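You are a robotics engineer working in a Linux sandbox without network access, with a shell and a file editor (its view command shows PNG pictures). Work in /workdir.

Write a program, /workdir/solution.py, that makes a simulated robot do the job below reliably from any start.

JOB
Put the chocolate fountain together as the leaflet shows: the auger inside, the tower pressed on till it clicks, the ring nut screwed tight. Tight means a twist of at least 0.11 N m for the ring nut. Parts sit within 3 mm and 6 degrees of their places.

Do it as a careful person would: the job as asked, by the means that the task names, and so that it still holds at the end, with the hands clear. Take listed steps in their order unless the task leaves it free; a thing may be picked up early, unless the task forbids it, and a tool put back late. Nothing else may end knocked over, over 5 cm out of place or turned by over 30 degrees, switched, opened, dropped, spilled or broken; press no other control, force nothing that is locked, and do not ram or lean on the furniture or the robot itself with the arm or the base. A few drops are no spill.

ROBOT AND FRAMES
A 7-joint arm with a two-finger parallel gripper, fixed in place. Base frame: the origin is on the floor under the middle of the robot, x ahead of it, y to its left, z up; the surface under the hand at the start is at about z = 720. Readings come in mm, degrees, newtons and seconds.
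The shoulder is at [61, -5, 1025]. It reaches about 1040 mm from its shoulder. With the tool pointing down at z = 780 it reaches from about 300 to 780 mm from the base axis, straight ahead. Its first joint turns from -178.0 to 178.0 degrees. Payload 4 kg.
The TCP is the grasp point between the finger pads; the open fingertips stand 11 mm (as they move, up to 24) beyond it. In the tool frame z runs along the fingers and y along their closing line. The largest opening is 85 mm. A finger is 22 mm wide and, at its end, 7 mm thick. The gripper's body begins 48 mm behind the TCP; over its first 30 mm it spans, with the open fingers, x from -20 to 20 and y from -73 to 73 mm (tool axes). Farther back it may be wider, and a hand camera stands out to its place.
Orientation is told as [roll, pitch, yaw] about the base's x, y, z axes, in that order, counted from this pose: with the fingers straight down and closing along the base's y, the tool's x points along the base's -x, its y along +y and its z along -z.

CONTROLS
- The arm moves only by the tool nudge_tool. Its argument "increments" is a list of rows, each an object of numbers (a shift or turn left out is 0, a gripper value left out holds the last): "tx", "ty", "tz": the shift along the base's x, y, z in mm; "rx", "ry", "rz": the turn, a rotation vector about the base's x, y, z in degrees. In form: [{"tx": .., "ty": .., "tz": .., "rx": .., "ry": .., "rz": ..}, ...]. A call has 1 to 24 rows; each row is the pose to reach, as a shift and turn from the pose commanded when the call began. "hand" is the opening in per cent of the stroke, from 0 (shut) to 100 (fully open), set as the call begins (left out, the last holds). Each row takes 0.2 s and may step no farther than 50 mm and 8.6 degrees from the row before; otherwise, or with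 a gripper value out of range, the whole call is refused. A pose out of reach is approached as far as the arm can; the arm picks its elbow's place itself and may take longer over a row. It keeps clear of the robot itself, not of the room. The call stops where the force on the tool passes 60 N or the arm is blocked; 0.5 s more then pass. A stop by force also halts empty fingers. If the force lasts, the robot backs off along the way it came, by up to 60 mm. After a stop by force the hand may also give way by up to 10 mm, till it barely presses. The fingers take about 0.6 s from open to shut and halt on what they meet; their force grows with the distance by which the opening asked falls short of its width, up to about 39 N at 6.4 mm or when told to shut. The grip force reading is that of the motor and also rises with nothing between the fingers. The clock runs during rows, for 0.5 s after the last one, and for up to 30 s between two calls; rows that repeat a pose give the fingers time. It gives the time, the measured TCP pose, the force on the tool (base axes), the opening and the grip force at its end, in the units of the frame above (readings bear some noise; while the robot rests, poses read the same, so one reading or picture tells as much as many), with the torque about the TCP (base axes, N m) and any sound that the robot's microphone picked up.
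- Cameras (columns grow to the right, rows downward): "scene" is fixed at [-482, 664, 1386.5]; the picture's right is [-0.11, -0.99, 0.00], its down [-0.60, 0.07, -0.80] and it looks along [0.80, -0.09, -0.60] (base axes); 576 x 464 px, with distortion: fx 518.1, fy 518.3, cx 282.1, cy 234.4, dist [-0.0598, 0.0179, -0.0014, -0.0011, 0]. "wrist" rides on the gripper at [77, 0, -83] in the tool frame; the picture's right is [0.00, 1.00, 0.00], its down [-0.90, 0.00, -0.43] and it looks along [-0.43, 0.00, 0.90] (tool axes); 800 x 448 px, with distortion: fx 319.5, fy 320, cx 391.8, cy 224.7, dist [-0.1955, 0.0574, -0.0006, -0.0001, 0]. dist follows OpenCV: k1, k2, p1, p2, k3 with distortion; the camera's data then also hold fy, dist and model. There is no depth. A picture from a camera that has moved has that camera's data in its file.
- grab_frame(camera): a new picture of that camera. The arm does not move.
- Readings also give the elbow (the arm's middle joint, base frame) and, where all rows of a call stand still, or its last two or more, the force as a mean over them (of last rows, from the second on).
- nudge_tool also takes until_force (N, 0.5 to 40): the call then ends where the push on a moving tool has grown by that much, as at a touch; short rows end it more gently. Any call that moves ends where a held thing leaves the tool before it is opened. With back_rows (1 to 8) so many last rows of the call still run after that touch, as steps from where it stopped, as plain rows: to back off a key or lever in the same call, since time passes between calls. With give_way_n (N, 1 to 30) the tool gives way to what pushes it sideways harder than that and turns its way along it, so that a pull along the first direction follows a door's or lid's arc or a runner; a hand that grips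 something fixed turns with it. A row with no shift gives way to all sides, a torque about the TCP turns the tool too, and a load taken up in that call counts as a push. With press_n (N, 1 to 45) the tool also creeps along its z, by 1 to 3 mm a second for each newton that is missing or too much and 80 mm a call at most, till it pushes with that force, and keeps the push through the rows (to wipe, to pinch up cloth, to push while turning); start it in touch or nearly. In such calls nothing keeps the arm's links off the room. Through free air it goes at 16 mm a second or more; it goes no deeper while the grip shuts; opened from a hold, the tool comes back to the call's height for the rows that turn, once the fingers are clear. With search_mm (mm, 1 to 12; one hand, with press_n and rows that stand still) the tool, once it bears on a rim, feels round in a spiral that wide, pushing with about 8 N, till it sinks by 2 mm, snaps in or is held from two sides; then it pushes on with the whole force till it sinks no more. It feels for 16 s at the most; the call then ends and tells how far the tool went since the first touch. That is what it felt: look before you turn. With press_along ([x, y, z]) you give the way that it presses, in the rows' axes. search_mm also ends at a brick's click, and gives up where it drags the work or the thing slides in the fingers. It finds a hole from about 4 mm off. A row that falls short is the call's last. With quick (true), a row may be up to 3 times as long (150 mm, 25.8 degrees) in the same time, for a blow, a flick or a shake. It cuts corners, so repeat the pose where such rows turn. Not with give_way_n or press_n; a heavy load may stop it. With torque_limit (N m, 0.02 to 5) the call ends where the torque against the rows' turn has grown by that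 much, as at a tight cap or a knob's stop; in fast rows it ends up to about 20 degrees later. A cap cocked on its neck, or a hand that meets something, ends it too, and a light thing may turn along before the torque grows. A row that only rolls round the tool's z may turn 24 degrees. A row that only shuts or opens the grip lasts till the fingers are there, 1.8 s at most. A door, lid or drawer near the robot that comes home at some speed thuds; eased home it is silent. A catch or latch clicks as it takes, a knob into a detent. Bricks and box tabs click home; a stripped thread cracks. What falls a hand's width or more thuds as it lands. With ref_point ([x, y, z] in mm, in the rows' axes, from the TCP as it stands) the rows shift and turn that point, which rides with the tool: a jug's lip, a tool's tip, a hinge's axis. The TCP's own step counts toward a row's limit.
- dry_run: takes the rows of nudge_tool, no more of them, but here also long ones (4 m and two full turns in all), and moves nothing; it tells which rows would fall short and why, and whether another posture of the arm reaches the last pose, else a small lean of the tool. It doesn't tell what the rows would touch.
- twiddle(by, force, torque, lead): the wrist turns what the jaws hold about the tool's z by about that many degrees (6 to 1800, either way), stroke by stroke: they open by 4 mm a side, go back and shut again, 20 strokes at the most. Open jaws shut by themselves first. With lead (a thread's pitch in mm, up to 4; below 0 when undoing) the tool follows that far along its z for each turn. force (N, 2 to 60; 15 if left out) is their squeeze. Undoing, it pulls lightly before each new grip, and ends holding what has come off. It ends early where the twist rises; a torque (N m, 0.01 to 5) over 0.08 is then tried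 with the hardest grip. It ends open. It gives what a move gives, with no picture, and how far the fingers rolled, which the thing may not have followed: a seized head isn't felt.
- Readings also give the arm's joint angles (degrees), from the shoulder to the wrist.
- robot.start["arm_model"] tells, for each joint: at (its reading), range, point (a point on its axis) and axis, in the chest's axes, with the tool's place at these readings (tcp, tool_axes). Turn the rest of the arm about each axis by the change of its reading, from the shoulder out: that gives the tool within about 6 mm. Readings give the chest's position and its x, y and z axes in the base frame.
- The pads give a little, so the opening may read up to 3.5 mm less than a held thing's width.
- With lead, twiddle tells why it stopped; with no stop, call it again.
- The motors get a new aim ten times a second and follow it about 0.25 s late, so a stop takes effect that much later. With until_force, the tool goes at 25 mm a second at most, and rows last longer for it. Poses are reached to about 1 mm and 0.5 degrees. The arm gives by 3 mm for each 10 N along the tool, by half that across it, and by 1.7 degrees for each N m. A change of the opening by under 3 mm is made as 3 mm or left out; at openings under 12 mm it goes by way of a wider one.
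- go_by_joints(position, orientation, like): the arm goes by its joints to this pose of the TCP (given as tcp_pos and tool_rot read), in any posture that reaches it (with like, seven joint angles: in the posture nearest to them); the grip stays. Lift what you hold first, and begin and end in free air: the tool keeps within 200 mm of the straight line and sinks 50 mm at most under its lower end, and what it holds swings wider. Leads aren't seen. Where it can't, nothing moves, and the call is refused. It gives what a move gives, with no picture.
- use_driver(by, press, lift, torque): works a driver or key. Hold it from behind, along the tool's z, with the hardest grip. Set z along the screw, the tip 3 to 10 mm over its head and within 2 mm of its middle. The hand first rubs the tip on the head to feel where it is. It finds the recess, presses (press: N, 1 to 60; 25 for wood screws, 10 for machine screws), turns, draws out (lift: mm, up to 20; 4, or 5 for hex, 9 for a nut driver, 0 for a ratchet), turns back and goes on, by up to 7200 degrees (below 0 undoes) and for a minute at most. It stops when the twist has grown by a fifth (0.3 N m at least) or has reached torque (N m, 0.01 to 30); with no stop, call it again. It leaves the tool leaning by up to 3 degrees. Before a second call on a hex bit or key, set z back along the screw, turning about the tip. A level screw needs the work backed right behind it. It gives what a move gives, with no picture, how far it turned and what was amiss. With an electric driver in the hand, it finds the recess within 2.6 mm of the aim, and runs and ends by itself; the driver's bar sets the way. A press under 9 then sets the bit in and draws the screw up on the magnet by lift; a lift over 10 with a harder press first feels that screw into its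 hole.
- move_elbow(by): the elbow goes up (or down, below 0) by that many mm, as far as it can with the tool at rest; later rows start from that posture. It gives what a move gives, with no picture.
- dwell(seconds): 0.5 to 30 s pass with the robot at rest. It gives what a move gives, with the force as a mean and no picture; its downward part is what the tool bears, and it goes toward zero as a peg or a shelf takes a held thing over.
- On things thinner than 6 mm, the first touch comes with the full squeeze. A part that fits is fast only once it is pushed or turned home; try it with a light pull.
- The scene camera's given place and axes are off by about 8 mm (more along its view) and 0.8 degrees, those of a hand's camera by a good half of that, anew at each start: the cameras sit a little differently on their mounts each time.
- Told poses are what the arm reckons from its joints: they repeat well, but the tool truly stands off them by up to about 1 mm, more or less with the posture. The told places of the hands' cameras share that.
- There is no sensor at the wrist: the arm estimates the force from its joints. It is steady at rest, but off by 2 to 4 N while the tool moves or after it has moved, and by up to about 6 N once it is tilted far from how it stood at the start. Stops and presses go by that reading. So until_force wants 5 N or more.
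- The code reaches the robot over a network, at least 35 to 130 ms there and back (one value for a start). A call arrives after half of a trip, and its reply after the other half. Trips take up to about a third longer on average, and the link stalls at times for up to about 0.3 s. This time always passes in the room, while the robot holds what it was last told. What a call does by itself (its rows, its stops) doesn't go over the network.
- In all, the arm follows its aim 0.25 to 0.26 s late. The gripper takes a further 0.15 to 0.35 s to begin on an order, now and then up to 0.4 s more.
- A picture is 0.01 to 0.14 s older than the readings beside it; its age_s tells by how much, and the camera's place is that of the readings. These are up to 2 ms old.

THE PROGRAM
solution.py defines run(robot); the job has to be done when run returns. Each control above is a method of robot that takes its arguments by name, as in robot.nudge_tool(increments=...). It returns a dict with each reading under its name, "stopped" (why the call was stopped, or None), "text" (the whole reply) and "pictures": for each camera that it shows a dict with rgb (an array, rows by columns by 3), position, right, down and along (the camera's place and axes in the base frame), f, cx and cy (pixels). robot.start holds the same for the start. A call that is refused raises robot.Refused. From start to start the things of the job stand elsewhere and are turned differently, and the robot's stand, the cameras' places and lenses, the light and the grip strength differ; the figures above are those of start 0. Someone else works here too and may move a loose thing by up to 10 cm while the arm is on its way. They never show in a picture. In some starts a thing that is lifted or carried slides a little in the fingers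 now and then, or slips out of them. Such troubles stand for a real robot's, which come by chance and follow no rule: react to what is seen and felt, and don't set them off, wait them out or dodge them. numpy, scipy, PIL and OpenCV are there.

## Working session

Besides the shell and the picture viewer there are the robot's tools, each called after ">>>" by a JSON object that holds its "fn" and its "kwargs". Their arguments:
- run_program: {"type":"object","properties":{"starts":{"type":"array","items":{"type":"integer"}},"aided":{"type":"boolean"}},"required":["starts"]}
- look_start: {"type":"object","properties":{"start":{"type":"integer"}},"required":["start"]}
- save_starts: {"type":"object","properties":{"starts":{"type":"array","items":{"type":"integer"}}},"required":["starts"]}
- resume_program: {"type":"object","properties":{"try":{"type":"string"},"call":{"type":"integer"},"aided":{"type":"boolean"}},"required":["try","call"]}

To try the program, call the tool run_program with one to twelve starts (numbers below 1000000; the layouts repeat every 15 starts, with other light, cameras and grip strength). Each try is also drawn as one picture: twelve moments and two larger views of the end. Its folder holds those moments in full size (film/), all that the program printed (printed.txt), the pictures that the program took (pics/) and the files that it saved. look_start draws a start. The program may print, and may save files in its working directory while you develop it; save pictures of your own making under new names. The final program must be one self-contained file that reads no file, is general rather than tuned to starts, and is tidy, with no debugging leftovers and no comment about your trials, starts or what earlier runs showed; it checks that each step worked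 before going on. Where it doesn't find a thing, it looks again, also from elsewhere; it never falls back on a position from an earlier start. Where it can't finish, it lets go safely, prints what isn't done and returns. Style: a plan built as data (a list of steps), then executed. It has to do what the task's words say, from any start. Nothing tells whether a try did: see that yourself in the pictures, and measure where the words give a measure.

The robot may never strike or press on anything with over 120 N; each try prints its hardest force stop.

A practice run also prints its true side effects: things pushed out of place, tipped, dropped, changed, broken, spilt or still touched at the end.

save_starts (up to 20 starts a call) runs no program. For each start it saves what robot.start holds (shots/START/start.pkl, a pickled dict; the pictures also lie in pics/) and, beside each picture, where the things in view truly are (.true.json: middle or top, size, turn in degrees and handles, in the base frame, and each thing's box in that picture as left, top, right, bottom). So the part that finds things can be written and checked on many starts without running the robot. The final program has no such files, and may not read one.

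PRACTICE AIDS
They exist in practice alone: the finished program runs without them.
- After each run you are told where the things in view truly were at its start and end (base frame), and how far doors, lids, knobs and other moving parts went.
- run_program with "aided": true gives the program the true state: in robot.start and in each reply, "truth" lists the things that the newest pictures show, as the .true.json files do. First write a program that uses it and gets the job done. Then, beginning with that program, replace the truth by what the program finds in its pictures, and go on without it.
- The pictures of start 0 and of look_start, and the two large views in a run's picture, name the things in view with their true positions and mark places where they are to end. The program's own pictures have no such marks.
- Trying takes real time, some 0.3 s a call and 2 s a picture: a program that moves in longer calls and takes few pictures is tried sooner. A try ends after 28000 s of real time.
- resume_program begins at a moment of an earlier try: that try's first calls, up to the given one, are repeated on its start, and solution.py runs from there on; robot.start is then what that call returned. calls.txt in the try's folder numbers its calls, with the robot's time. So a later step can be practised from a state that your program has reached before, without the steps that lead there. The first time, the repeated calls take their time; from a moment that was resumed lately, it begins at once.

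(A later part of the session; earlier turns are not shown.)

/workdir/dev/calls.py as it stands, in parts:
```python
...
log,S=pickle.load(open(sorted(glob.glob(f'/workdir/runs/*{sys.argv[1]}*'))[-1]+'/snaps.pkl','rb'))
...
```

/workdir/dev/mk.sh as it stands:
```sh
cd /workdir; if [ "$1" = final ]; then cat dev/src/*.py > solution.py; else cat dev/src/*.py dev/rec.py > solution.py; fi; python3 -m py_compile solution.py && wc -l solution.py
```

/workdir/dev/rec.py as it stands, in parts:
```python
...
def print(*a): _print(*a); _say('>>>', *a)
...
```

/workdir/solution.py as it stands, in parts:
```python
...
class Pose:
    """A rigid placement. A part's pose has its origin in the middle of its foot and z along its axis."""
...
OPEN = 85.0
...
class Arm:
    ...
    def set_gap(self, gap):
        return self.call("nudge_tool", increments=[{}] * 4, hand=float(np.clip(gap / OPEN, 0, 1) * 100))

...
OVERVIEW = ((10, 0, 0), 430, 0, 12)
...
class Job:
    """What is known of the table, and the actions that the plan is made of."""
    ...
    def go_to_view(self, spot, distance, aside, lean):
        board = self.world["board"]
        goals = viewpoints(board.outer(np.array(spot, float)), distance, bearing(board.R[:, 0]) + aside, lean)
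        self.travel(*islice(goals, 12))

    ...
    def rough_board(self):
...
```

>>> {"fn": "run_program", "kwargs": {"starts": [3012,3013,3014,3015,3016,3017,3018,3019,3020,3021,3022,3023]}}

```text
start 3012: the program ran to its end; ended at 1067 s after 583 calls; force stops 0; side effects: none; picture: runs/077_start3012/film.png
truly, at the start (base frame, mm): crown middle [467.0, 548.0, 731.0], turned -25.0 degrees; fountain bowl middle [675.0, 485.0, 745.0], turned -4.0 degrees; auger middle [670.0, 120.0, 787.0], turned -90.0 degrees; large tier middle [561.0, -46.0, 739.0], turned -151.0 degrees; medium tier middle [495.0, 390.0, 739.0], turned -90.0 degrees; small tier middle [471.0, 195.0, 739.0], turned -67.0 degrees; fountain tower middle [733.0, -28.0, 747.0], turned 49.0 degrees; ring nut middle [742.0, 250.0, 735.0], turned 119.0 degrees; fountain base middle [625.0, 270.0, 763.0], turned -90.0 degrees; chocolate fountain kit board middle [580.0, 270.0, 730.0], turned -90.0 degrees
truly, at the end (base frame, mm): crown middle [624.0, 270.0, 912.0], turned -106.0 degrees; fountain bowl middle [625.0, 270.0, 797.0], turned -55.0 degrees; auger middle [625.0, 270.0, 847.0], turned -71.0 degrees; large tier middle [625.0, 270.0, 833.0], turned -157.0 degrees; medium tier middle [625.0, 270.0, 859.0], turned -161.0 degrees; small tier middle [624.0, 270.0, 885.0], turned -167.0 degrees; fountain tower middle [625.0, 270.0, 854.0], turned 144.0 degrees; ring nut middle [625.0, 270.0, 921.0], turned -111.0 degrees; fountain base middle [625.0, 270.0, 763.0], turned -90.0 degrees; chocolate fountain kit board middle [580.0, 270.0, 730.0], turned -90.0 degrees
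put the bowl on the base: the bowl has left the fingers
The fountain is put together.

start 3013: the program ran to its end; ended at 758 s after 454 calls; force stops 0; side effects: none; picture: runs/077_start3013/film.png
truly, at the start (base frame, mm): crown middle [99.0, 591.0, 731.0], turned 114.0 degrees; fountain bowl middle [283.0, 672.0, 745.0], turned -45.0 degrees; auger middle [566.0, 453.0, 787.0], turned -45.0 degrees; large tier middle [494.0, 255.0, 739.0], turned -134.0 degrees; medium tier middle [251.0, 520.0, 739.0], turned -45.0 degrees; small tier middle [337.0, 376.0, 739.0], turned -38.0 degrees; fountain tower middle [606.0, 334.0, 748.0], turned 98.0 degrees; ring nut middle [672.0, 391.0, 737.0], turned 168.0 degrees; chocolate fountain kit board middle [396.0, 495.0, 730.0], turned -45.0 degrees; fountain base middle [428.0, 527.0, 763.0], turned -45.0 degrees
truly, at the end (base frame, mm): crown middle [428.0, 527.0, 912.0], turned 78.0 degrees; fountain bowl middle [428.0, 528.0, 797.0], turned -80.0 degrees; auger middle [428.0, 528.0, 847.0], turned -30.0 degrees; large tier middle [428.0, 527.0, 833.0], turned -140.0 degrees; medium tier middle [428.0, 528.0, 859.0], turned -30.0 degrees; small tier middle [427.0, 527.0, 885.0], turned -73.0 degrees; fountain tower middle [428.0, 527.0, 854.0], turned -117.0 degrees; ring nut middle [428.0, 527.0, 921.0], turned 149.0 degrees; fountain base middle [428.0, 527.0, 763.0], turned -45.0 degrees; chocolate fountain kit board middle [396.0, 495.0, 730.0], turned -45.0 degrees
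The fountain is put together.

start 3014: the program ran to its end; ended at 833 s after 467 calls; force stops 0; side effects: none; picture: runs/077_start3014/film.png
truly, at the start (base frame, mm): crown middle [392.0, 543.0, 730.0], turned 112.0 degrees; fountain bowl middle [610.0, 418.0, 745.0], turned 8.0 degrees; auger middle [620.0, 70.0, 787.0], turned -90.0 degrees; large tier middle [435.0, -93.0, 738.0], turned 119.0 degrees; medium tier middle [445.0, 340.0, 739.0], turned -90.0 degrees; small tier middle [378.0, 217.0, 739.0], turned -14.0 degrees; fountain tower middle [753.0, -33.0, 742.0], turned 103.0 degrees; ring nut middle [696.0, 102.0, 734.0], turned -111.0 degrees; chocolate fountain kit board middle [530.0, 220.0, 730.0], turned -90.0 degrees; fountain base middle [575.0, 220.0, 763.0], turned -90.0 degrees
truly, at the end (base frame, mm): crown middle [575.0, 220.0, 912.0], turned 31.0 degrees; fountain bowl middle [575.0, 220.0, 797.0], turned -31.0 degrees; auger middle [575.0, 220.0, 847.0], turned -81.0 degrees; large tier middle [575.0, 220.0, 834.0], turned 168.0 degrees; medium tier middle [575.0, 220.0, 860.0], turned -111.0 degrees; small tier middle [575.0, 220.0, 886.0], turned -75.0 degrees; fountain tower middle [575.0, 220.0, 854.0], turned -65.0 degrees; ring nut middle [575.0, 220.0, 921.0], turned -142.0 degrees; fountain base middle [575.0, 220.0, 763.0], turned -90.0 degrees; chocolate fountain kit board middle [530.0, 220.0, 730.0], turned -90.0 degrees
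The fountain is put together.

start 3015: the program ran to its end; ended at 833 s after 502 calls; force stops 0; side effects: none; picture: runs/077_start3015/film.png
truly, at the start (base frame, mm): crown middle [2.0, 691.0, 731.0], turned 21.0 degrees; fountain bowl middle [177.0, 778.0, 745.0], turned -45.0 degrees; auger middle [460.0, 559.0, 787.0], turned -45.0 degrees; large tier middle [421.0, 392.0, 739.0], turned -45.0 degrees; medium tier middle [145.0, 626.0, 739.0], turned -45.0 degrees; small tier middle [264.0, 455.0, 739.0], turned 13.0 degrees; fountain tower middle [544.0, 439.0, 748.0], turned 160.0 degrees; ring nut middle [331.0, 328.0, 734.0], turned -134.0 degrees; chocolate fountain kit board middle [290.0, 601.0, 730.0], turned -45.0 degrees; fountain base middle [322.0, 633.0, 763.0], turned -45.0 degrees
truly, at the end (base frame, mm): crown middle [322.0, 634.0, 912.0], turned -11.0 degrees; fountain bowl middle [322.0, 634.0, 797.0], turned -76.0 degrees; auger middle [322.0, 633.0, 847.0], turned -30.0 degrees; large tier middle [322.0, 633.0, 834.0], turned -51.0 degrees; medium tier middle [322.0, 634.0, 860.0], turned -61.0 degrees; small tier middle [322.0, 634.0, 886.0], turned 76.0 degrees; fountain tower middle [322.0, 633.0, 854.0], turned -109.0 degrees; ring nut middle [322.0, 633.0, 921.0], turned 115.0 degrees; fountain base middle [322.0, 633.0, 763.0], turned -45.0 degrees; chocolate fountain kit board middle [290.0, 601.0, 730.0], turned -45.0 degrees; chocolate fountain leaflet middle [437.0, 834.0, 853.0], turned -44.0 degrees
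set the ring nut on its thread: the ring nut has left the fingers
The fountain is put together.

start 3016: the program ran to its end; ended at 823 s after 484 calls; force stops 0; side effects: none; picture: runs/077_start3016/film.png
truly, at the start (base frame, mm): crown middle [440.0, 479.0, 731.0], turned 151.0 degrees; fountain bowl middle [625.0, 425.0, 745.0], turned -90.0 degrees; auger middle [670.0, 70.0, 787.0], turned -90.0 degrees; large tier middle [468.0, -52.0, 739.0], turned -83.0 degrees; medium tier middle [495.0, 340.0, 739.0], turned -90.0 degrees; small tier middle [451.0, 143.0, 739.0], turned -25.0 degrees; fountain tower middle [677.0, -75.0, 748.0], turned 3.0 degrees; ring nut middle [738.0, 179.0, 735.0], turned -97.0 degrees; chocolate fountain kit board middle [580.0, 220.0, 730.0], turned -90.0 degrees
truly, at the end (base frame, mm): crown middle [626.0, 221.0, 912.0], turned 120.0 degrees; fountain bowl middle [626.0, 220.0, 797.0], turned -132.0 degrees; auger middle [626.0, 221.0, 847.0], turned -81.0 degrees; large tier middle [625.0, 222.0, 834.0], turned -25.0 degrees; medium tier middle [626.0, 222.0, 860.0], turned -133.0 degrees; small tier middle [627.0, 221.0, 886.0], turned 15.0 degrees; fountain tower middle [626.0, 221.0, 854.0], turned -165.0 degrees; ring nut middle [626.0, 221.0, 921.0], turned 36.0 degrees; fountain base middle [625.0, 221.0, 763.0], turned -90.0 degrees; chocolate fountain kit board middle [580.0, 220.0, 730.0], turned -90.0 degrees
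The fountain is put together.

start 3017: the program ran to its end; ended at 776 s after 469 calls; force stops 0; side effects: none; picture: runs/077_start3017/film.png
truly, at the start (base frame, mm): crown middle [426.0, 480.0, 725.0], turned 155.0 degrees; fountain bowl middle [575.0, 325.0, 745.0], turned -90.0 degrees; auger middle [620.0, -30.0, 787.0], turned -91.0 degrees; large tier middle [429.0, -167.0, 739.0], turned 44.0 degrees; medium tier middle [445.0, 240.0, 739.0], turned -90.0 degrees; small tier middle [426.0, 47.0, 739.0], turned -173.0 degrees; fountain tower middle [590.0, -77.0, 748.0], turned 95.0 degrees; ring nut middle [688.0, -244.0, 731.0], turned -43.0 degrees; fountain base middle [575.0, 120.0, 763.0], turned -90.0 degrees
truly, at the end (base frame, mm): crown middle [576.0, 121.0, 912.0], turned 112.0 degrees; fountain bowl middle [576.0, 120.0, 797.0], turned -129.0 degrees; auger middle [576.0, 121.0, 847.0], turned -82.0 degrees; large tier middle [576.0, 121.0, 834.0], turned 103.0 degrees; medium tier middle [577.0, 121.0, 860.0], turned -92.0 degrees; small tier middle [577.0, 121.0, 886.0], turned -145.0 degrees; fountain tower middle [576.0, 121.0, 854.0], turned -169.0 degrees; ring nut middle [576.0, 121.0, 921.0], turned -63.0 degrees; fountain base middle [576.0, 120.0, 763.0], turned -90.0 degrees; chocolate fountain kit board middle [530.0, 120.0, 730.0], turned -90.0 degrees
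The fountain is put together.

start 3018: the program ran to its end; ended at 22 s after 17 calls; force stops 0; side effects: none; picture: runs/077_start3018/film.png
truly, at the start (base frame, mm): crown middle [-5.0, 730.0, 731.0], turned -94.0 degrees; fountain bowl middle [142.0, 813.0, 745.0], turned -45.0 degrees; auger middle [424.0, 594.0, 787.0], turned -45.0 degrees; large tier middle [445.0, 405.0, 739.0], turned -161.0 degrees; medium tier middle [110.0, 661.0, 739.0], turned -45.0 degrees; small tier middle [269.0, 452.0, 739.0], turned 110.0 degrees; fountain tower middle [507.0, 563.0, 748.0], turned -55.0 degrees; ring nut middle [385.0, 529.0, 737.0], turned 75.0 degrees
truly, at the end (base frame, mm): crown middle [-5.0, 730.0, 731.0], turned -94.0 degrees; fountain bowl middle [142.0, 813.0, 745.0], turned -45.0 degrees; auger middle [424.0, 594.0, 787.0], turned -45.0 degrees; large tier middle [445.0, 405.0, 739.0], turned -161.0 degrees; medium tier middle [110.0, 661.0, 739.0], turned -45.0 degrees; small tier middle [269.0, 452.0, 739.0], turned 110.0 degrees; fountain tower middle [507.0, 563.0, 748.0], turned -55.0 degrees; ring nut middle [385.0, 529.0, 737.0], turned 75.0 degrees; fountain base middle [287.0, 668.0, 763.0], turned -45.0 degrees; chocolate fountain kit board middle [255.0, 636.0, 730.0], turned -45.0 degrees; chocolate fountain leaflet middle [516.0, 849.0, 853.0], turned -44.0 degrees
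find the kit: the arm was stopped: the arm was blocked (arm near the robot's body); the commanded pose is now the measured one
find the kit: the arm was stopped: the arm was blocked (arm near the robot's body); the commanded pose is now the measured one
Not done: find the kit; make room round the base; put the bowl on the base; stand the auger on the shaft; press the tower on over the auger; make sure that the tower has clicked; slide the large tier down the tower; slide the medium tier down the tower; slide the small tier down the tower; put the crown on; make sure that the tower is still clicked; set the ring nut on its thread; run the ring nut down; screw the ring nut tight; check the fountain with the hand clear.

start 3019: the program ran to its end; ended at 804 s after 486 calls; force stops 0; side effects: none; picture: runs/077_start3019/film.png
truly, at the start (base frame, mm): crown middle [496.0, 509.0, 729.0], turned 110.0 degrees; fountain bowl middle [675.0, 375.0, 745.0], turned -90.0 degrees; auger middle [720.0, 20.0, 787.0], turned -89.0 degrees; large tier middle [526.0, -158.0, 738.0], turned -73.0 degrees; medium tier middle [545.0, 290.0, 739.0], turned -90.0 degrees; small tier middle [497.0, 129.0, 739.0], turned -67.0 degrees; fountain tower middle [768.0, 10.0, 747.0], turned 112.0 degrees; ring nut middle [735.0, -126.0, 737.0], turned 90.0 degrees
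truly, at the end (base frame, mm): crown middle [675.0, 171.0, 912.0], turned 63.0 degrees; fountain bowl middle [676.0, 171.0, 797.0], turned -124.0 degrees; auger middle [675.0, 170.0, 847.0], turned -70.0 degrees; large tier middle [675.0, 170.0, 834.0], turned -24.0 degrees; medium tier middle [676.0, 170.0, 860.0], turned -130.0 degrees; small tier middle [676.0, 170.0, 886.0], turned -108.0 degrees; fountain tower middle [675.0, 170.0, 854.0], turned -106.0 degrees; ring nut middle [675.0, 170.0, 921.0], turned 65.0 degrees; fountain base middle [675.0, 170.0, 763.0], turned -90.0 degrees; chocolate fountain kit board middle [630.0, 170.0, 730.0], turned -90.0 degrees
put the crown on: the crown is no longer where it was
The fountain is put together.

start 3020: the program ran to its end; ended at 825 s after 484 calls; force stops 0; side effects: none; picture: runs/077_start3020/film.png
truly, at the start (base frame, mm): crown middle [436.0, 473.0, 731.0], turned -171.0 degrees; fountain bowl middle [621.0, 379.0, 745.0], turned -13.0 degrees; auger middle [620.0, 20.0, 787.0], turned -90.0 degrees; large tier middle [408.0, -83.0, 739.0], turned -85.0 degrees; medium tier middle [445.0, 290.0, 739.0], turned -90.0 degrees; small tier middle [436.0, 97.0, 739.0], turned -21.0 degrees; fountain tower middle [556.0, -118.0, 748.0], turned 9.0 degrees; ring nut middle [590.0, -30.0, 737.0], turned 169.0 degrees; fountain base middle [575.0, 170.0, 763.0], turned -90.0 degrees; chocolate fountain kit board middle [530.0, 170.0, 730.0], turned -90.0 degrees
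truly, at the end (base frame, mm): crown middle [575.0, 170.0, 912.0], turned 158.0 degrees; fountain bowl middle [575.0, 171.0, 797.0], turned -56.0 degrees; auger middle [575.0, 170.0, 847.0], turned -70.0 degrees; large tier middle [575.0, 171.0, 833.0], turned -85.0 degrees; medium tier middle [575.0, 170.0, 859.0], turned -120.0 degrees; small tier middle [575.0, 170.0, 885.0], turned 12.0 degrees; fountain tower middle [575.0, 170.0, 854.0], turned -69.0 degrees; ring nut middle [575.0, 170.0, 921.0], turned 146.0 degrees; fountain base middle [575.0, 170.0, 763.0], turned -90.0 degrees; chocolate fountain kit board middle [530.0, 170.0, 730.0], turned -90.0 degrees
The fountain is put together.

start 3021: the program ran to its end; ended at 914 s after 509 calls; force stops 0; side effects: none; picture: runs/077_start3021/film.png
truly, at the start (base frame, mm): crown middle [17.0, 585.0, 731.0], turned 138.0 degrees; fountain bowl middle [177.0, 636.0, 745.0], turned -45.0 degrees; auger middle [460.0, 417.0, 787.0], turned -45.0 degrees; large tier middle [397.0, 282.0, 739.0], turned -175.0 degrees; medium tier middle [145.0, 484.0, 739.0], turned -45.0 degrees; small tier middle [212.0, 356.0, 739.0], turned -114.0 degrees; fountain tower middle [607.0, 214.0, 742.0], turned -142.0 degrees; ring nut middle [623.0, 331.0, 735.0], turned 146.0 degrees
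truly, at the end (base frame, mm): crown middle [322.0, 492.0, 912.0], turned 110.0 degrees; fountain bowl middle [322.0, 493.0, 797.0], turned -71.0 degrees; auger middle [322.0, 492.0, 847.0], turned -30.0 degrees; large tier middle [323.0, 492.0, 834.0], turned -169.0 degrees; medium tier middle [322.0, 491.0, 860.0], turned -81.0 degrees; small tier middle [322.0, 492.0, 886.0], turned -91.0 degrees; fountain tower middle [322.0, 492.0, 854.0], turned 163.0 degrees; ring nut middle [322.0, 492.0, 921.0], turned 165.0 degrees; fountain base middle [322.0, 492.0, 763.0], turned -45.0 degrees; chocolate fountain kit board middle [290.0, 460.0, 730.0], turned -45.0 degrees
put the bowl on the base: the bowl is no longer where it was
slide the medium tier down the tower: the arm was stopped: stopped in row 1: the arm was blocked (forearm on the robot's body); the commanded pose is now the measured one
The fountain is put together.

start 3022: the program ran to its end; ended at 887 s after 513 calls; force stops 0; side effects: none; picture: runs/077_start3022/film.png
truly, at the start (base frame, mm): crown middle [59.0, 618.0, 729.0], turned 78.0 degrees; fountain bowl middle [283.0, 672.0, 745.0], turned -45.0 degrees; auger middle [566.0, 452.0, 787.0], turned -45.0 degrees; large tier middle [554.0, 283.0, 739.0], turned -133.0 degrees; medium tier middle [251.0, 520.0, 739.0], turned -45.0 degrees; small tier middle [391.0, 353.0, 739.0], turned -35.0 degrees; fountain tower middle [656.0, 504.0, 742.0], turned 47.0 degrees; ring nut middle [313.0, 405.0, 737.0], turned -53.0 degrees
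truly, at the end (base frame, mm): crown middle [428.0, 528.0, 912.0], turned -12.0 degrees; fountain bowl middle [429.0, 528.0, 797.0], turned -69.0 degrees; auger middle [428.0, 528.0, 847.0], turned -30.0 degrees; large tier middle [428.0, 528.0, 834.0], turned -31.0 degrees; medium tier middle [428.0, 528.0, 860.0], turned -92.0 degrees; small tier middle [428.0, 529.0, 886.0], turned 7.0 degrees; fountain tower middle [428.0, 528.0, 854.0], turned -52.0 degrees; ring nut middle [428.0, 528.0, 921.0], turned -103.0 degrees; fountain base middle [428.0, 528.0, 763.0], turned -45.0 degrees; chocolate fountain kit board middle [396.0, 495.0, 730.0], turned -45.0 degrees
set the ring nut on its thread: the fingers did not shut on the ring nut as planned
The fountain is put together.

start 3023: the program ran to its end; ended at 831 s after 473 calls; force stops 0; side effects: none; picture: runs/077_start3023/film.png
truly, at the start (base frame, mm): crown middle [372.0, 481.0, 729.0], turned -162.0 degrees; fountain bowl middle [616.0, 360.0, 745.0], turned -174.0 degrees; auger middle [620.0, 20.0, 787.0], turned -90.0 degrees; large tier middle [463.0, -101.0, 739.0], turned -177.0 degrees; medium tier middle [445.0, 290.0, 739.0], turned -90.0 degrees; small tier middle [402.0, 127.0, 739.0], turned 48.0 degrees; fountain tower middle [596.0, -62.0, 747.0], turned -56.0 degrees; ring nut middle [691.0, 12.0, 735.0], turned 159.0 degrees; chocolate fountain kit board middle [530.0, 170.0, 730.0], turned -90.0 degrees; fountain base middle [575.0, 170.0, 763.0], turned -90.0 degrees
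truly, at the end (base frame, mm): crown middle [576.0, 171.0, 912.0], turned 108.0 degrees; fountain bowl middle [576.0, 171.0, 797.0], turned 146.0 degrees; auger middle [575.0, 171.0, 847.0], turned -70.0 degrees; large tier middle [575.0, 171.0, 834.0], turned -127.0 degrees; medium tier middle [576.0, 170.0, 860.0], turned -118.0 degrees; small tier middle [575.0, 171.0, 886.0], turned 18.0 degrees; fountain tower middle [575.0, 171.0, 854.0], turned 125.0 degrees; ring nut middle [575.0, 171.0, 921.0], turned 134.0 degrees; fountain base middle [575.0, 170.0, 763.0], turned -90.0 degrees; chocolate fountain kit board middle [530.0, 170.0, 730.0], turned -90.0 degrees
The fountain is put together.
```

```bash
cd /workdir; ls runs/077_start3018 runs/077_start3018/pics; cut -c1-330 runs/077_start3018/calls.txt; grep -n -i "block" runs/077_start3021/calls.txt | cut -c1-300; grep -il "robot's body" runs/*/printed.txt runs/*/log.txt runs/*/calls.txt 2>/dev/null
```

```text
runs/077_start3018:
calls.txt
film
film.png
pics
printed.txt
solution.py

runs/077_start3018/pics:
000_scene.json
000_scene.png
000_wrist.json
000_wrist.png
001_scene.json
001_scene.png
005_scene.json
005_scene.png
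1 0.1 s grab_frame
2 2.0 s nudge_tool
3 3.2 s go_by_joints
4 4.6 s nudge_tool
5 4.8 s grab_frame
6 6.5 s nudge_tool
7 7.6 s go_by_joints
8 9.1 s nudge_tool
9 10.9 s nudge_tool
10 12.1 s nudge_tool
11 13.4 s nudge_tool
12 14.6 s nudge_tool
13 15.9 s nudge_tool
14 17.1 s nudge_tool
15 18.4 s nudge_tool
16 22.4 s go_by_joints
runs/077_start3018/printed.txt
runs/077_start3021/printed.txt
```

View /workdir/runs/077_start3018/film.png

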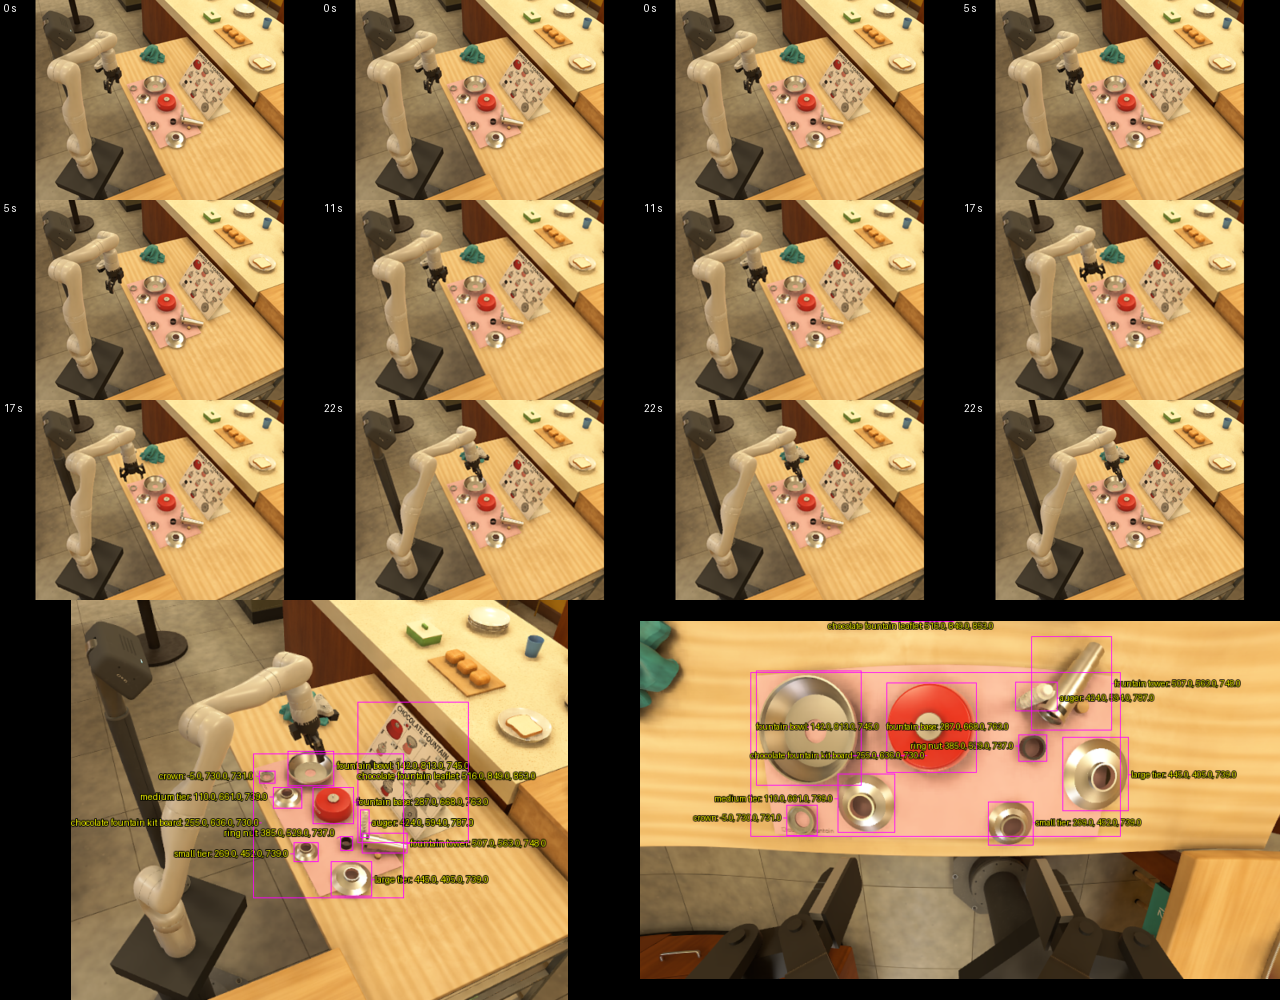

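```bash
cd /workdir && cat dev/src/d_hand.py
```

```text
# ---------------------------------------------------------------- the robot's shape and joints

SHOULDER = np.array([60.0, 0.0, 1024.9])
UPPER_ARM, FOREARM, HAND_LENGTH, ELBOW_OFFSET = 420.8, 314.3, 309.5, 12.3
JOINT_LOW = np.array([-170, -120, -170, 6, -170, -113, -171])
JOINT_HIGH = np.array([170, 120, 170, 141, 170, 113, 171])
TOOL_DOWN = np.diag([-1.0, 1.0, -1.0])
LENS = Pose([77, 0, -83], spin(-25.5, 1))
OPEN = 85.0


def fingertip(gap):
    """How far the fingertips stand beyond the TCP."""
    return 11 + 0.93 * (np.sqrt(57.15 ** 2 - (gap / 2 - 4.9) ** 2) - 43.04)


@lru_cache(None)
def fingers(gap, margin=0.0):
    """The two pads and then their links, in the tool frame."""
    tip, inner = fingertip(gap), gap / 2

    def slice_of(side, half_width, y0, y1, z):
        return face(-half_width - margin, half_width + margin, side * (y0 - margin / 2), side * (y1 + margin), z)

    pieces = [((11, inner, inner + 7, tip + margin), (11, inner, inner + 7, tip - 38), 3.5),
              ((8, inner + 7, inner + 12, tip - 9), (9, inner + 7, inner + 16, tip - 38), 5),
              ((12, inner + 1, inner + 17, tip - 38), (14, inner + 1, inner + 32, tip - 50), 7),
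              ((19.5, inner + 1, inner + 13, tip - 42), (19.5, 6, 25, -78), 7),
              ((14, inner + 12, inner + 32, tip - 50), (14, 30, 56 + 0.2 * gap, -92), 10)]
    return [Block(slice_of(side, *near), slice_of(side, *far), spacing=spacing)
            for near, far, spacing in pieces for side in (-1, 1)]


PALM = Block(face(-21, 21, -36, 36, -47), face(-34, 34, -43, 43, -92))
HAND_BODY = [Block(face(-20, 20, -36, 36, -62), face(-34, 34, -43, 43, -92), spacing=9),
             Block(face(-38, 38, -40, 40, -92), face(-44, 44, -44, 44, -140), spacing=14),
             Block(LENS.outer(np.array(face(-22, 22, -22, 22, 2))), LENS.outer(np.array(face(-22, 22, -22, 22, -32))),
                   spacing=7),
             Block(face(-64, 100, -15, 15, -100), face(-64, 100, -15, 15, -135), spacing=14),
             Block(face(-46, 90, -48, 48, -135), face(-46, 90, -48, 48, -178), spacing=20),
             Block(face(-46, 46, -46, 46, -178), face(-48, 48, -55, 55, -355), spacing=28)]


@lru_cache(None)
def hand_points(gap):
    return np.vstack([block.skin for block in fingers(gap) + HAND_BODY])


def joints_for(tool, roll_near=None):
    """The joint angles that reach a tool pose with the elbow up, or None.

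    The wrist can bend either way. Which it does follows from the forearm's roll, which may be wished near an angle.
    """
    wrist = tool.at(-HAND_LENGTH) - SHOULDER
    cosine = (wrist @ wrist - UPPER_ARM ** 2 - FOREARM ** 2) / (2 * UPPER_ARM * FOREARM)
    if abs(cosine) > 1:
        return None
    elbow, heading = np.degrees(np.arccos(cosine)), bearing(wrist)
    lift = bearing([wrist[2], np.hypot(*wrist[:2])]) - bearing([UPPER_ARM + FOREARM * cosine,
                                                                FOREARM * np.sqrt(1 - cosine ** 2)])
    rest = (spin(heading) @ spin(lift + elbow, 1)).T @ tool.R @ spin(180)
    roll = -bearing(rest[:, 2])
    if abs(roll) > 125 if roll_near is None else abs(wrapped(roll - roll_near)) > 90:
        roll = wrapped(roll + 180)
    rest = spin(roll) @ rest
    bend = bearing([rest[2, 2], rest[0, 2]])
    joints = np.array([heading, lift, 0, elbow, roll, bend, -bearing((spin(-bend, 1) @ rest)[:, 0])])
    return joints if ((JOINT_LOW <= joints) & (joints <= JOINT_HIGH)).all() else None


def tool_at(joints):
    upper = spin(joints[0]) @ spin(joints[1], 1)
    fore = upper @ spin(-joints[2]) @ spin(joints[3], 1)
    hand = fore @ spin(-joints[4]) @ spin(joints[5], 1) @ spin(180 - joints[6])
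    return Pose(SHOULDER + upper @ [0, -ELBOW_OFFSET, UPPER_ARM] + fore @ [0, ELBOW_OFFSET, FOREARM]
                + HAND_LENGTH * hand[:, 2], hand)


def postures_between(start, end, step):
    """Even steps from one posture to another, the last one included, in which no joint turns by more than step."""
    return np.linspace(start, end, int(np.abs(end - start).max() / step) + 2)[1:]


def hand_turn(heading, lean):
    """The tool's axes with its camera toward heading and its fingers leaning that way from straight down."""
    return spin(heading) @ spin(-lean, 1) @ spin(180, 0)


def distance_of(points, world, without=(), cap=40.0):
    """The least distance between the points and the world's bodies."""
    least = cap
    for shape, pose in bodies_of(world, without):
        offsets = points - pose.outer(shape.middle)
        near = np.einsum("pd,pd->p", offsets, offsets) < (shape.reach + max(least, 0)) ** 2
        if near.any():
            least = min(least, float(shape.distance(pose.inner(points[near])).min()))
    return least


def clearance(tool, gap, world, load=None, without=()):
    """The room left round the hand and its load, which is a part's name and its pose in the tool frame."""
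    points = hand_points(round(gap))
    if load:
        points = np.vstack([points, load[1].outer(SHAPES[load[0]].skin)])
    points = tool.outer(points)
    column = np.hypot(*(points[points[:, 2] < SHOULDER[2]] - SHOULDER)[:, :2].T).min(initial=999) - 110
    return min(distance_of(points, world, without), points[:, 2].min() - TABLE_Z, column)


def raised(tool, rise):
    """The tool that much higher, and drawn in as far as the arm's reach asks; or None."""
    inward = unit((SHOULDER - tool.p) * [1, 1, 0])
    for pull in range(0, int(1.5 * rise) + 1, 10):
        lifted = tool.shifted(rise * UP + pull * inward)
        if joints_for(lifted) is not None:
            return lifted
    return None


def route(joints, goal, gap, world, load=None):
    """Joint postures that lead to the goal clear of everything, by way of raised ones where needed; or None.

    A load is kept low, most of all at the goal. As a last resort the arm rears up from the shoulder halfway.
    """
    def room(posture):
        return clearance(tool_at(posture), gap, world, load)

    def free(postures, margin):
        for a, b in zip(postures, postures[1:]):
            count = int(np.abs(b - a).max() / 3 + np.linalg.norm(tool_at(a).p - tool_at(b).p) / 15) + 2
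            if any(room(a + (b - a) * share) <= margin for share in np.linspace(0, 1, count)):
                return False
        return True

    def ways_up(posture):
        tool, margin, ways = tool_at(posture), min(room(posture) - 3, 10), {0: [posture]}
        for rise, back in product((15, 40, 80, 130, 190, 260), (0, 50, 100)):
            stops = [tool.shifted(-back * tool.axis)] if back else []
            stops.append(raised((stops or [tool])[0], rise))
            way = [posture] + [stop and joints_for(stop, posture[4]) for stop in stops]
            if rise not in ways and all(stop is not None for stop in way) and free(way, margin):
                ways[rise] = way
        return ways.items()

    ends = [joints_for(goal)]
    if ends[0] is None:
        return None
    if free([joints] + ends, 25):
        return ends
    other = joints_for(goal, ends[0][4] + 180)
    if other is not None and ends[0][5] * joints[5] < 0 and abs(other[4]) < 125 and abs(other[6]) < 155:
        ends.append(other)
    pairs = product(ways_up(joints), [way for end in ends for way in ways_up(end)])
    pairs = sorted(pairs, key=lambda pair: pair[0][0] + pair[1][0] * (3 if load else 1))
    for margin, ((_, up), (_, down)) in product((12, 8) if load else (25, 15, 8), pairs):
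        if free([up[-1], down[-1]], margin):
            return up[1:] + down[::-1]
    for rear, ((_, up), (_, down)) in product((15, 30), pairs):
        halfway = (up[-1] + down[-1]) / 2 - rear * np.eye(7)[1]
        if free([up[-1], halfway, down[-1]], 12):
            return up[1:] + [halfway] + down[::-1]
    return None


def viewpoints(target, distance, heading, lean=12):
    """Tool poses in reach that have the target in the free part of the wrist picture, the wished-for one first."""
    sight = LENS.p + distance * spin(-12.5, 1)[:, 2]
    choices = product((0, 20, -20, 45, -45, 80, -80, 120, -120), (0, 8, -8, 16, 25), (0, 10, 20, 30))
    for aside, forward, outward in sorted(choices, key=lambda c: abs(c[0]) / 3 + abs(c[1]) + c[2]):
        axes = turn(outward * unit(np.cross(target - SHOULDER, UP))) @ hand_turn(heading + aside, lean + forward)
        tool = Pose(target - axes @ sight, axes)
        if joints_for(tool) is not None:
            yield tool
```

```bash
cd /workdir && cat dev/src/*.py > solution.py && cat >> solution.py <<'EOF'

def run(robot):
    j=Job(robot); print('start',robot.start['joint angles'],robot.start['tcp_pos'],robot.start['tool_rot'])
    for k in range(3):
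        try:
            board=j.rough_board(); j.world={"board":board,"leaflet":board@Pose([220,0,0])}; j.arm.set_gap(OPEN); j.go_to_view(*OVERVIEW); break
        except Trouble as t: print(t)
    for n,kw,r in _R.log[1:]:
        if n=='go_by_joints': print(np.round(kw['like']).tolist(),np.round(kw['position']).tolist(),'->',r if isinstance(r,str) else (r['time'],r['joint angles'],r['ft_force'],r['stopped'],r['text'][:0]))
EOF
cat dev/rec.py >> solution.py; cat dev/calls.py; cat runs/077_start3021/calls.txt | awk '{print $1,$2,$4}' | sed -n '225,300p' | tr '\n' ';'
```

```text
import sys,pickle,glob,numpy as np
log,S=pickle.load(open(sorted(glob.glob(f'/workdir/runs/*{sys.argv[1]}*'))[-1]+'/snaps.pkl','rb'))
for a in sys.argv[2:]:
  lo,hi=map(int,a.split('-'))
  for i in range(lo,hi+1):
    n,kw,r=log[i]
    if n in('grab_frame','dwell') or isinstance(r,str): continue
    k={a:(round(b,1) if isinstance(b,float) else b) for a,b in kw.items() if a not in('increments','like','position','orientation','press_along')}
    inc=kw.get('increments'); inc=inc and (len(inc),[round(inc[-1].get(c,0),1) for c in('tx','ty','tz')])
    print(i,n[:5],inc or '',k or '',r['tcp_pos'],'F',r['ft_force'],r['finger_gap'],r['grip_force'],r.get('heard') or '',(r['stopped'] or '').replace('the force on the tool changed by as much as was asked', 'TOUCH')[:45])
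  print()
225 404.7 dwell;226 404.9 grab_frame;227 407.6 nudge_tool;228 409.4 nudge_tool;229 411.5 nudge_tool;230 413.3 nudge_tool;231 414.4 dwell;232 414.5 grab_frame;233 418.1 go_by_joints;234 420.6 go_by_joints;235 423.0 go_by_joints;236 424.1 dwell;237 424.2 grab_frame;238 426.4 nudge_tool;239 427.8 nudge_tool;240 429.4 nudge_tool;241 431.0 nudge_tool;242 432.6 nudge_tool;243 433.7 dwell;244 433.8 grab_frame;245 436.9 nudge_tool;246 437.8 nudge_tool;247 438.6 nudge_tool;248 442.6 nudge_tool;249 444.4 nudge_tool;250 446.5 nudge_tool;251 447.6 dwell;252 447.7 grab_frame;253 451.3 go_by_joints;254 456.4 go_by_joints;255 461.4 go_by_joints;256 462.5 nudge_tool;257 463.6 nudge_tool;258 464.6 nudge_tool;259 465.6 nudge_tool;260 466.6 nudge_tool;261 468.0 nudge_tool;262 469.0 nudge_tool;263 469.7 nudge_tool;264 471.5 nudge_tool;265 476.8 go_by_joints;266 477.9 dwell;267 478.1 grab_frame;268 479.3 go_by_joints;269 480.4 dwell;270 480.5 grab_frame;271 486.3 go_by_joints;272 490.1 go_by_joints;273 491.0 go_by_joints;274 492.8 nudge_tool;275 493.9 dwell;276 494.0 grab_frame;277 497.0 nudge_tool;278 498.8 nudge_tool;279 499.6 nudge_tool;280 500.4 nudge_tool;281 502.2 nudge_tool;282 504.1 nudge_tool;283 505.1 dwell;284 505.3 grab_frame;285 509.0 go_by_joints;286 511.8 go_by_joints;287 514.0 go_by_joints;288 516.2 go_by_joints;289 517.1 go_by_joints;290 518.2 dwell;291 518.4 grab_frame;292 520.5 nudge_tool;293 521.3 nudge_tool;294 522.1 nudge_tool;295 523.2 nudge_tool;296 524.0 nudge_tool;297 525.4 nudge_tool;298 526.8 nudge_tool;299 528.2 nudge_tool;300 529.4 dwell;
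```

>>> {"fn": "run_program", "kwargs": {"starts": [3018], "aided": true}}

```text
start 3018: the program ran to its end; ended at 13 s after 7 calls; force stops 0; side effects: none; picture: runs/078_start3018/film.png
truly, at the start (base frame, mm): crown middle [-5.0, 730.0, 731.0], turned -94.0 degrees; fountain bowl middle [142.0, 813.0, 745.0], turned -45.0 degrees; auger middle [424.0, 594.0, 787.0], turned -45.0 degrees; large tier middle [445.0, 405.0, 739.0], turned -161.0 degrees; medium tier middle [110.0, 661.0, 739.0], turned -45.0 degrees; small tier middle [269.0, 452.0, 739.0], turned 110.0 degrees; fountain tower middle [507.0, 563.0, 748.0], turned -55.0 degrees; ring nut middle [385.0, 529.0, 737.0], turned 75.0 degrees
truly, at the end (base frame, mm): crown middle [-5.0, 730.0, 731.0], turned -94.0 degrees; fountain bowl middle [142.0, 813.0, 745.0], turned -45.0 degrees; auger middle [424.0, 594.0, 787.0], turned -45.0 degrees; large tier middle [445.0, 405.0, 739.0], turned -161.0 degrees; medium tier middle [110.0, 661.0, 739.0], turned -45.0 degrees; small tier middle [269.0, 452.0, 739.0], turned 110.0 degrees; fountain tower middle [507.0, 563.0, 748.0], turned -55.0 degrees; ring nut middle [385.0, 529.0, 737.0], turned 75.0 degrees; fountain base middle [287.0, 668.0, 763.0], turned -45.0 degrees; chocolate fountain kit board middle [255.0, 636.0, 730.0], turned -45.0 degrees; chocolate fountain leaflet middle [516.0, 849.0, 853.0], turned -44.0 degrees
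start [87.5, 8.1, -1.4, 89.4, 0.3, 82.6, 91.1] [67.3, 370.4, 1091.0] [0.0, 0.0, 0.0]
the arm was stopped: the arm was blocked (arm near the robot's body); the commanded pose is now the measured one
[81.0, 22.0, -1.0, 73.0, 3.0, 80.0, 30.0] [148.0, 488.0, 1084.0] -> (3.2, [86.5, 8.9, -0.9, 88.9, 0.7, 82.1, 89.8], [-0.8, 0.8, 0.6], "the arm was blocked (arm near the robot's body); the commanded pose is now the measured one", '')
[81.0, 22.0, -0.0, 73.0, 3.0, 80.0, 30.0] [156.0, 490.0, 1082.0] -> (9.0, [79.9, 21.9, -1.0, 72.8, 3.3, 80.0, 29.9], [-3.0, -1.6, -0.3], None, '')
[75.0, 35.0, 0.0, 57.0, 6.0, 78.0, -30.0] [253.0, 581.0, 1059.0] -> (12.9, [74.3, 35.0, -0.2, 56.4, 6.0, 78.3, -30.2], [-1.4, -1.3, -0.1], None, '')
```

```bash
cd /workdir && sh dev/mk.sh; python3 - <<'EOF'
import pickle,glob,numpy as np
for d in sorted(glob.glob('runs/058_*')+glob.glob('runs/061_*')+glob.glob('runs/072_*')):
    if int(d.split('start')[1])%15 not in (0,3,6,7): continue
    log,S=pickle.load(open(d+'/snaps.pkl','rb'))
    g=[(kw,r) for n,kw,r in log if n=='go_by_joints'][0]
    print(d[5:],int(d.split('start')[1])%15,np.round(log[0][2]['joint angles']).tolist(),'->',np.round(g[0]['like']).tolist(),g[1][:60] if isinstance(g[1],str) else g[1]['time'])
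EOF
```

```text
2055 solution.py
058_start78 3 [57.0, 14.0, -0.0, 97.0, 0.0, 70.0, 123.0] -> [67.0, 25.0, -0.0, 75.0, 3.0, 75.0, 45.0] 6.8
058_start81 6 [42.0, 14.0, -4.0, 84.0, 1.0, 82.0, 134.0] -> [55.0, 14.0, -2.0, 86.0, 3.0, 74.0, 55.0] 6.8
058_start82 7 [17.0, 28.0, -21.0, 78.0, 10.0, 75.0, 141.0] -> [39.0, 27.0, -11.0, 76.0, 7.0, 73.0, 63.0] 6.7
061_start1005 0 [75.0, 18.0, 1.0, 84.0, -0.0, 77.0, 106.0] -> [74.0, 27.0, 0.0, 70.0, 3.0, 78.0, 38.0] 6.1
061_start1008 3 [50.0, 17.0, -1.0, 81.0, 0.0, 82.0, 129.0] -> [64.0, 27.0, -0.0, 67.0, 3.0, 81.0, 48.0] 6.6
061_start1011 6 [65.0, 20.0, -5.0, 92.0, 2.0, 67.0, 109.0] -> [69.0, 16.0, -3.0, 92.0, 4.0, 67.0, 40.0] 6.2
061_start1012 7 [38.0, 18.0, -8.0, 85.0, 2.0, 77.0, 134.0] -> [47.0, 20.0, -4.0, 81.0, 2.0, 73.0, 61.0] 6.3
072_start2010 0 [93.0, 22.0, -11.0, 87.0, 4.0, 72.0, 75.0] -> [75.0, 37.0, 0.0, 54.0, 6.0, 79.0, -30.0] 7.9
072_start2013 3 [77.0, 17.0, -1.0, 93.0, 0.0, 70.0, 102.0] -> [78.0, 27.0, -1.0, 73.0, 3.0, 75.0, 34.0] 6.1
072_start2016 6 [-6.0, 27.0, -43.0, 92.0, 19.0, 69.0, 139.0] -> [12.0, 22.0, -22.0, 80.0, 10.0, 76.0, 70.0] 4.7
072_start2017 7 [94.0, 24.0, -12.0, 81.0, 5.0, 76.0, 74.0] -> [58.0, 27.0, 0.0, 71.0, 3.0, 71.0, -13.0] 7.2
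```

>>> {"fn": "run_program", "kwargs": {"starts": [3021], "aided": true}}

```text
start 3021: the program ran to its end; ended at 1085 s after 573 calls; force stops 0; side effects: none; picture: runs/079_start3021/film.png
truly, at the start (base frame, mm): crown middle [17.0, 585.0, 731.0], turned 138.0 degrees; fountain bowl middle [177.0, 636.0, 745.0], turned -45.0 degrees; auger middle [460.0, 417.0, 787.0], turned -45.0 degrees; large tier middle [397.0, 282.0, 739.0], turned -175.0 degrees; medium tier middle [145.0, 484.0, 739.0], turned -45.0 degrees; small tier middle [212.0, 356.0, 739.0], turned -114.0 degrees; fountain tower middle [607.0, 214.0, 742.0], turned -142.0 degrees; ring nut middle [623.0, 331.0, 735.0], turned 146.0 degrees
truly, at the end (base frame, mm): crown middle [321.0, 492.0, 912.0], turned 96.0 degrees; fountain bowl middle [322.0, 492.0, 797.0], turned -39.0 degrees; auger middle [322.0, 492.0, 847.0], turned -34.0 degrees; large tier middle [323.0, 492.0, 834.0], turned -175.0 degrees; medium tier middle [322.0, 492.0, 860.0], turned -86.0 degrees; small tier middle [322.0, 492.0, 886.0], turned -95.0 degrees; fountain tower middle [322.0, 492.0, 854.0], turned 158.0 degrees; ring nut middle [322.0, 492.0, 921.0], turned 164.0 degrees; fountain base middle [322.0, 492.0, 763.0], turned -45.0 degrees; chocolate fountain kit board middle [290.0, 460.0, 730.0], turned -45.0 degrees
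slide the small tier down the tower: the arm was stopped: stopped in row 2: the arm was blocked (arm near the robot's body); the commanded pose is now the measured one
run the ring nut down: the ring nut is not at the fingers
The fountain is put together.
```

```bash
cd /workdir && python3 - <<'EOF'
import pickle,glob,numpy as np
log,S=pickle.load(open('runs/079_start3021/snaps.pkl','rb'))
for i,(n,kw,r) in enumerate(log):
    if isinstance(r,str) or 'block' in str(r.get('stopped')):
        print('---')
        for k in range(i-2,i+2):
            n,kw,r=log[k]
            print(k,n,np.round(kw.get('like',[])).tolist(),r if isinstance(r,str) else (r.get('tcp_pos'),r.get('joint angles'),r.get('elbow'),r.get('ft_force'),(r.get('stopped') or '')[:70]))
print(log[0][2]['text'][:100]); print([k for k in log[0][2]])
EOF
grep -E "REFUSED" runs/0[5-7]*/log.txt | sed 's/.*REFUSED//' | sed -E 's/[0-9.]+/N/g' | sort | uniq -c | sort -rn | head; grep -B8 -A12 "not at the fingers" runs/079_start3021/log.txt | cut -c1-170
```

```text
---
299 grab_frame [] (None, None, None, None, '')
300 go_by_joints [71.0, 40.0, 0.0, 62.0, 14.0, 83.0, -109.0] ([309.5, 500.6, 983.1], [71.8, 40.0, 1.3, 61.9, 13.5, 82.8, -108.1], [149.8, 254.9, 1347.0], [-0.1, -1.7, -2.6], '')
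301 go_by_joints [104.0, 21.0, 0.0, 121.0, 72.0, 54.0, -132.0] it found no way there; nothing moved
302 nudge_tool [] ([300.7, 478.6, 978.4], [78.3, 36.5, 3.4, 72.3, 22.0, 77.2, -111.3], [116.1, 244.0, 1363.1], [2.3, 0.7, -0.1], '')
---
304 nudge_tool [] ([278.2, 452.6, 983.4], [90.7, 30.4, 5.5, 91.3, 40.2, 67.5, -117.8], [63.0, 214.0, 1387.1], [0.7, -2.6, -0.4], '')
305 nudge_tool [] ([259.8, 446.0, 985.5], [96.5, 26.9, 5.6, 102.0, 50.6, 61.9, -123.1], [43.8, 190.0, 1400.1], [3.0, -1.7, -1.4], '')
306 nudge_tool [] ([259.2, 445.8, 985.5], [96.8, 26.9, 5.6, 102.4, 51.1, 61.8, -123.1], [43.1, 190.1, 1400.1], [2.2, -1.7, 0.2], "stopped in row 2: the arm was blocked (arm near the robot's body); the")
307 nudge_tool [] ([259.2, 445.8, 985.5], [96.8, 26.9, 5.6, 102.4, 51.1, 61.8, -123.1], [43.1, 190.1, 1400.1], [2.3, -1.4, 0.1], '')
time: 0.0
tcp_pos: [-21.8, 376.0, 1065.2]
tool_rot: [0.0, 0.0, -0.1]
ft_force: [0.0, 0.0, 0.0]
torqu
['stopped', 'text', 'time', 'tcp_pos', 'tool_rot', 'ft_force', 'torque', 'finger_gap', 'grip_force', 'joint angles', 'elbow', 'chest position', 'chest axes', 'truth']
     18  go_by_joints it found no way there; nothing moved
[404 p70 761s]   grip [ 0.  -0.3 -0.5] 0.8deg sup 0.58 at [ 297.8 -159.3   32. ] tilt 12.4 ERR [0.6 0.  0.3] tilt 12/11
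[404 p70 761s]   gap 40.1
[410 p71 772s]   grip [0.4 1.3 0.3] 1.3deg sup 0.58 at [  0.8   0.1 218.5] tilt 1.3 ERR [ 1.1 -0.9 -0.3] tilt 1/1
[416 p71 779s]   lower [  0.4  -0.7 218.9] -> [ -0.1   0.3 204.3] F [ 2.1 -0.8 -0.3]
[418 p72 780s]   grip [ 0.1 -0.1  0.4] 0.5deg sup 0.57 at [ -0.1   0.2 204.3] tilt 0.4 ERR [ 1.4 -0.3 -0.6] tilt 0/0
[424 p72 788s]   lower [ -0.4  -0.5 205. ] -> [ -0.1  -0.2 190.8] F [ 1.2 -1.   0.7]
[428 p73 792s]   SEAT ring nut ('[ 0.2 -0.5 -0. ] 1.4deg', '0.59') ERR [1.9 0.1 0.8] tilt 1/0 ERR [1.8 0.4 0.9] tilt 0/0
[438 p74 813s] nudge_tool heard pop |  [324.2, 490.9, 961.3] [-2.2, -3.1, 1.8] 30.0 
[442 p75 819s] >>> run the ring nut down: the ring nut is not at the fingers
[452 p76 842s] nudge_tool heard None | stopped in row 7: TOUCH [323.3, 491.9, 939.7] [0.3, -1.7, 0.7] 46.1 
[454 p76 846s] nudge_tool heard snap |  [325.0, 493.2, 939.1] [0.6, -4.2, 21.4] 42.5 
[470 p77 874s] nudge_tool heard pop |  [323.6, 491.7, 959.9] [0.3, -0.5, 2.9] 30.0 
[474 p78 880s]   nut at [ -1.1   0.9 188.6] lean 0.5 J [  75.9   38.4   27.6   70.3  -17.6   74.8 -122.2] ERR [0.8 0.7 0.3] tilt 0/0
[485 p79 902s] nudge_tool heard None | stopped in row 8: TOUCH [324.3, 491.9, 939.9] [0.8, -1.1, 0.6] 46.1 
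[487 p79 906s] nudge_tool heard snap |  [325.6, 492.6, 937.6] [1.1, -2.3, 21.2] 47.5 
[490 p79 911s] nudge_tool heard None | stopped in row 2: the held thing left the tool [324.7, 492.4, 938.7] [0.4, -0.3, 0.7] 46.3 
[507 p81 941s]   nut at [ -1.2   0.7 186.3] lean 0.4 J [  76.2   38.8   28.    69.7  -18.    75.3 -122.4] ERR [1.  0.5 0.2] tilt 0/0
[515 p82 963s]   nut at [ -0.8   0.4 184.9] lean 0.5 J [  74.8   38.8   25.9   69.   -16.6   76.2 -123.2] ERR [1.4 0.1 0.8] tilt 0/0
[527 p83 988s]   nut at [ -1.3   1.2 183.1] lean 0.4 J [  74.6   38.4   24.7   69.6  -15.9   75.  -124. ] ERR [ 0.9  1.  -0. ] tilt 0/0
[535 p84 1010s]   nut at [ -1.3   1.2 183.1] lean 0.5 J [  74.3   38.1   24.2   69.9  -15.4   74.6 -124. ] ERR [0.8 0.9 0. ] tilt 0/0
[546 p86 1032s]   nut at [ -1.1   0.7 182.6] lean 0.1 J [ 71.2  38.5  18.   70.9 -11.6  72.3 -76.5] ERR [1.  0.5 0.2] tilt 0/0
```

View /workdir/runs/077_start3018/pics/000_scene.png

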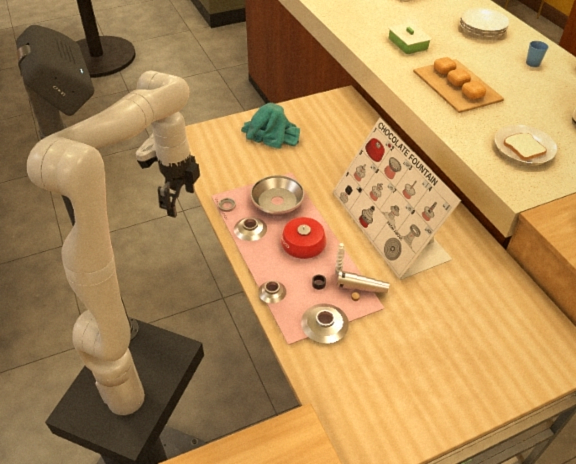

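```bash
cd /workdir && cat runs/077_start3018/pics/000_scene.json; echo; cat runs/077_start3021/pics/000_scene.json; echo; ls runs/079_start3021/film
```

```text
{"position": [681.4, -494.7, 2060.1], "right": [0.9338, 0.3577, 0.0], "down": [0.263, -0.6865, -0.6779], "along": [-0.2425, 0.633, -0.7352], "f": 584.5, "cx": 282.1, "cy": 234.4, "fy": 584.7, "dist": [-0.0598, 0.0179, -0.0014, -0.0011, 0], "model": "radial", "age_s": 0.084}
{"position": [-379.4, 788.5, 1408.0], "right": [-0.4408, -0.8976, 0.0], "down": [-0.5507, 0.2704, -0.7897], "along": [0.7089, -0.3481, -0.6135], "f": 481.7, "cx": 282.1, "cy": 234.4, "fy": 481.8, "dist": [-0.0598, 0.0179, -0.0014, -0.0011, 0], "model": "radial", "age_s": 0.083}
00_0s.png
01_32s.png
02_91s.png
03_131s.png
04_181s.png
05_259s.png
06_327s.png
07_452s.png
08_651s.png
09_850s.png
10_946s.png
11_1085s.png
```

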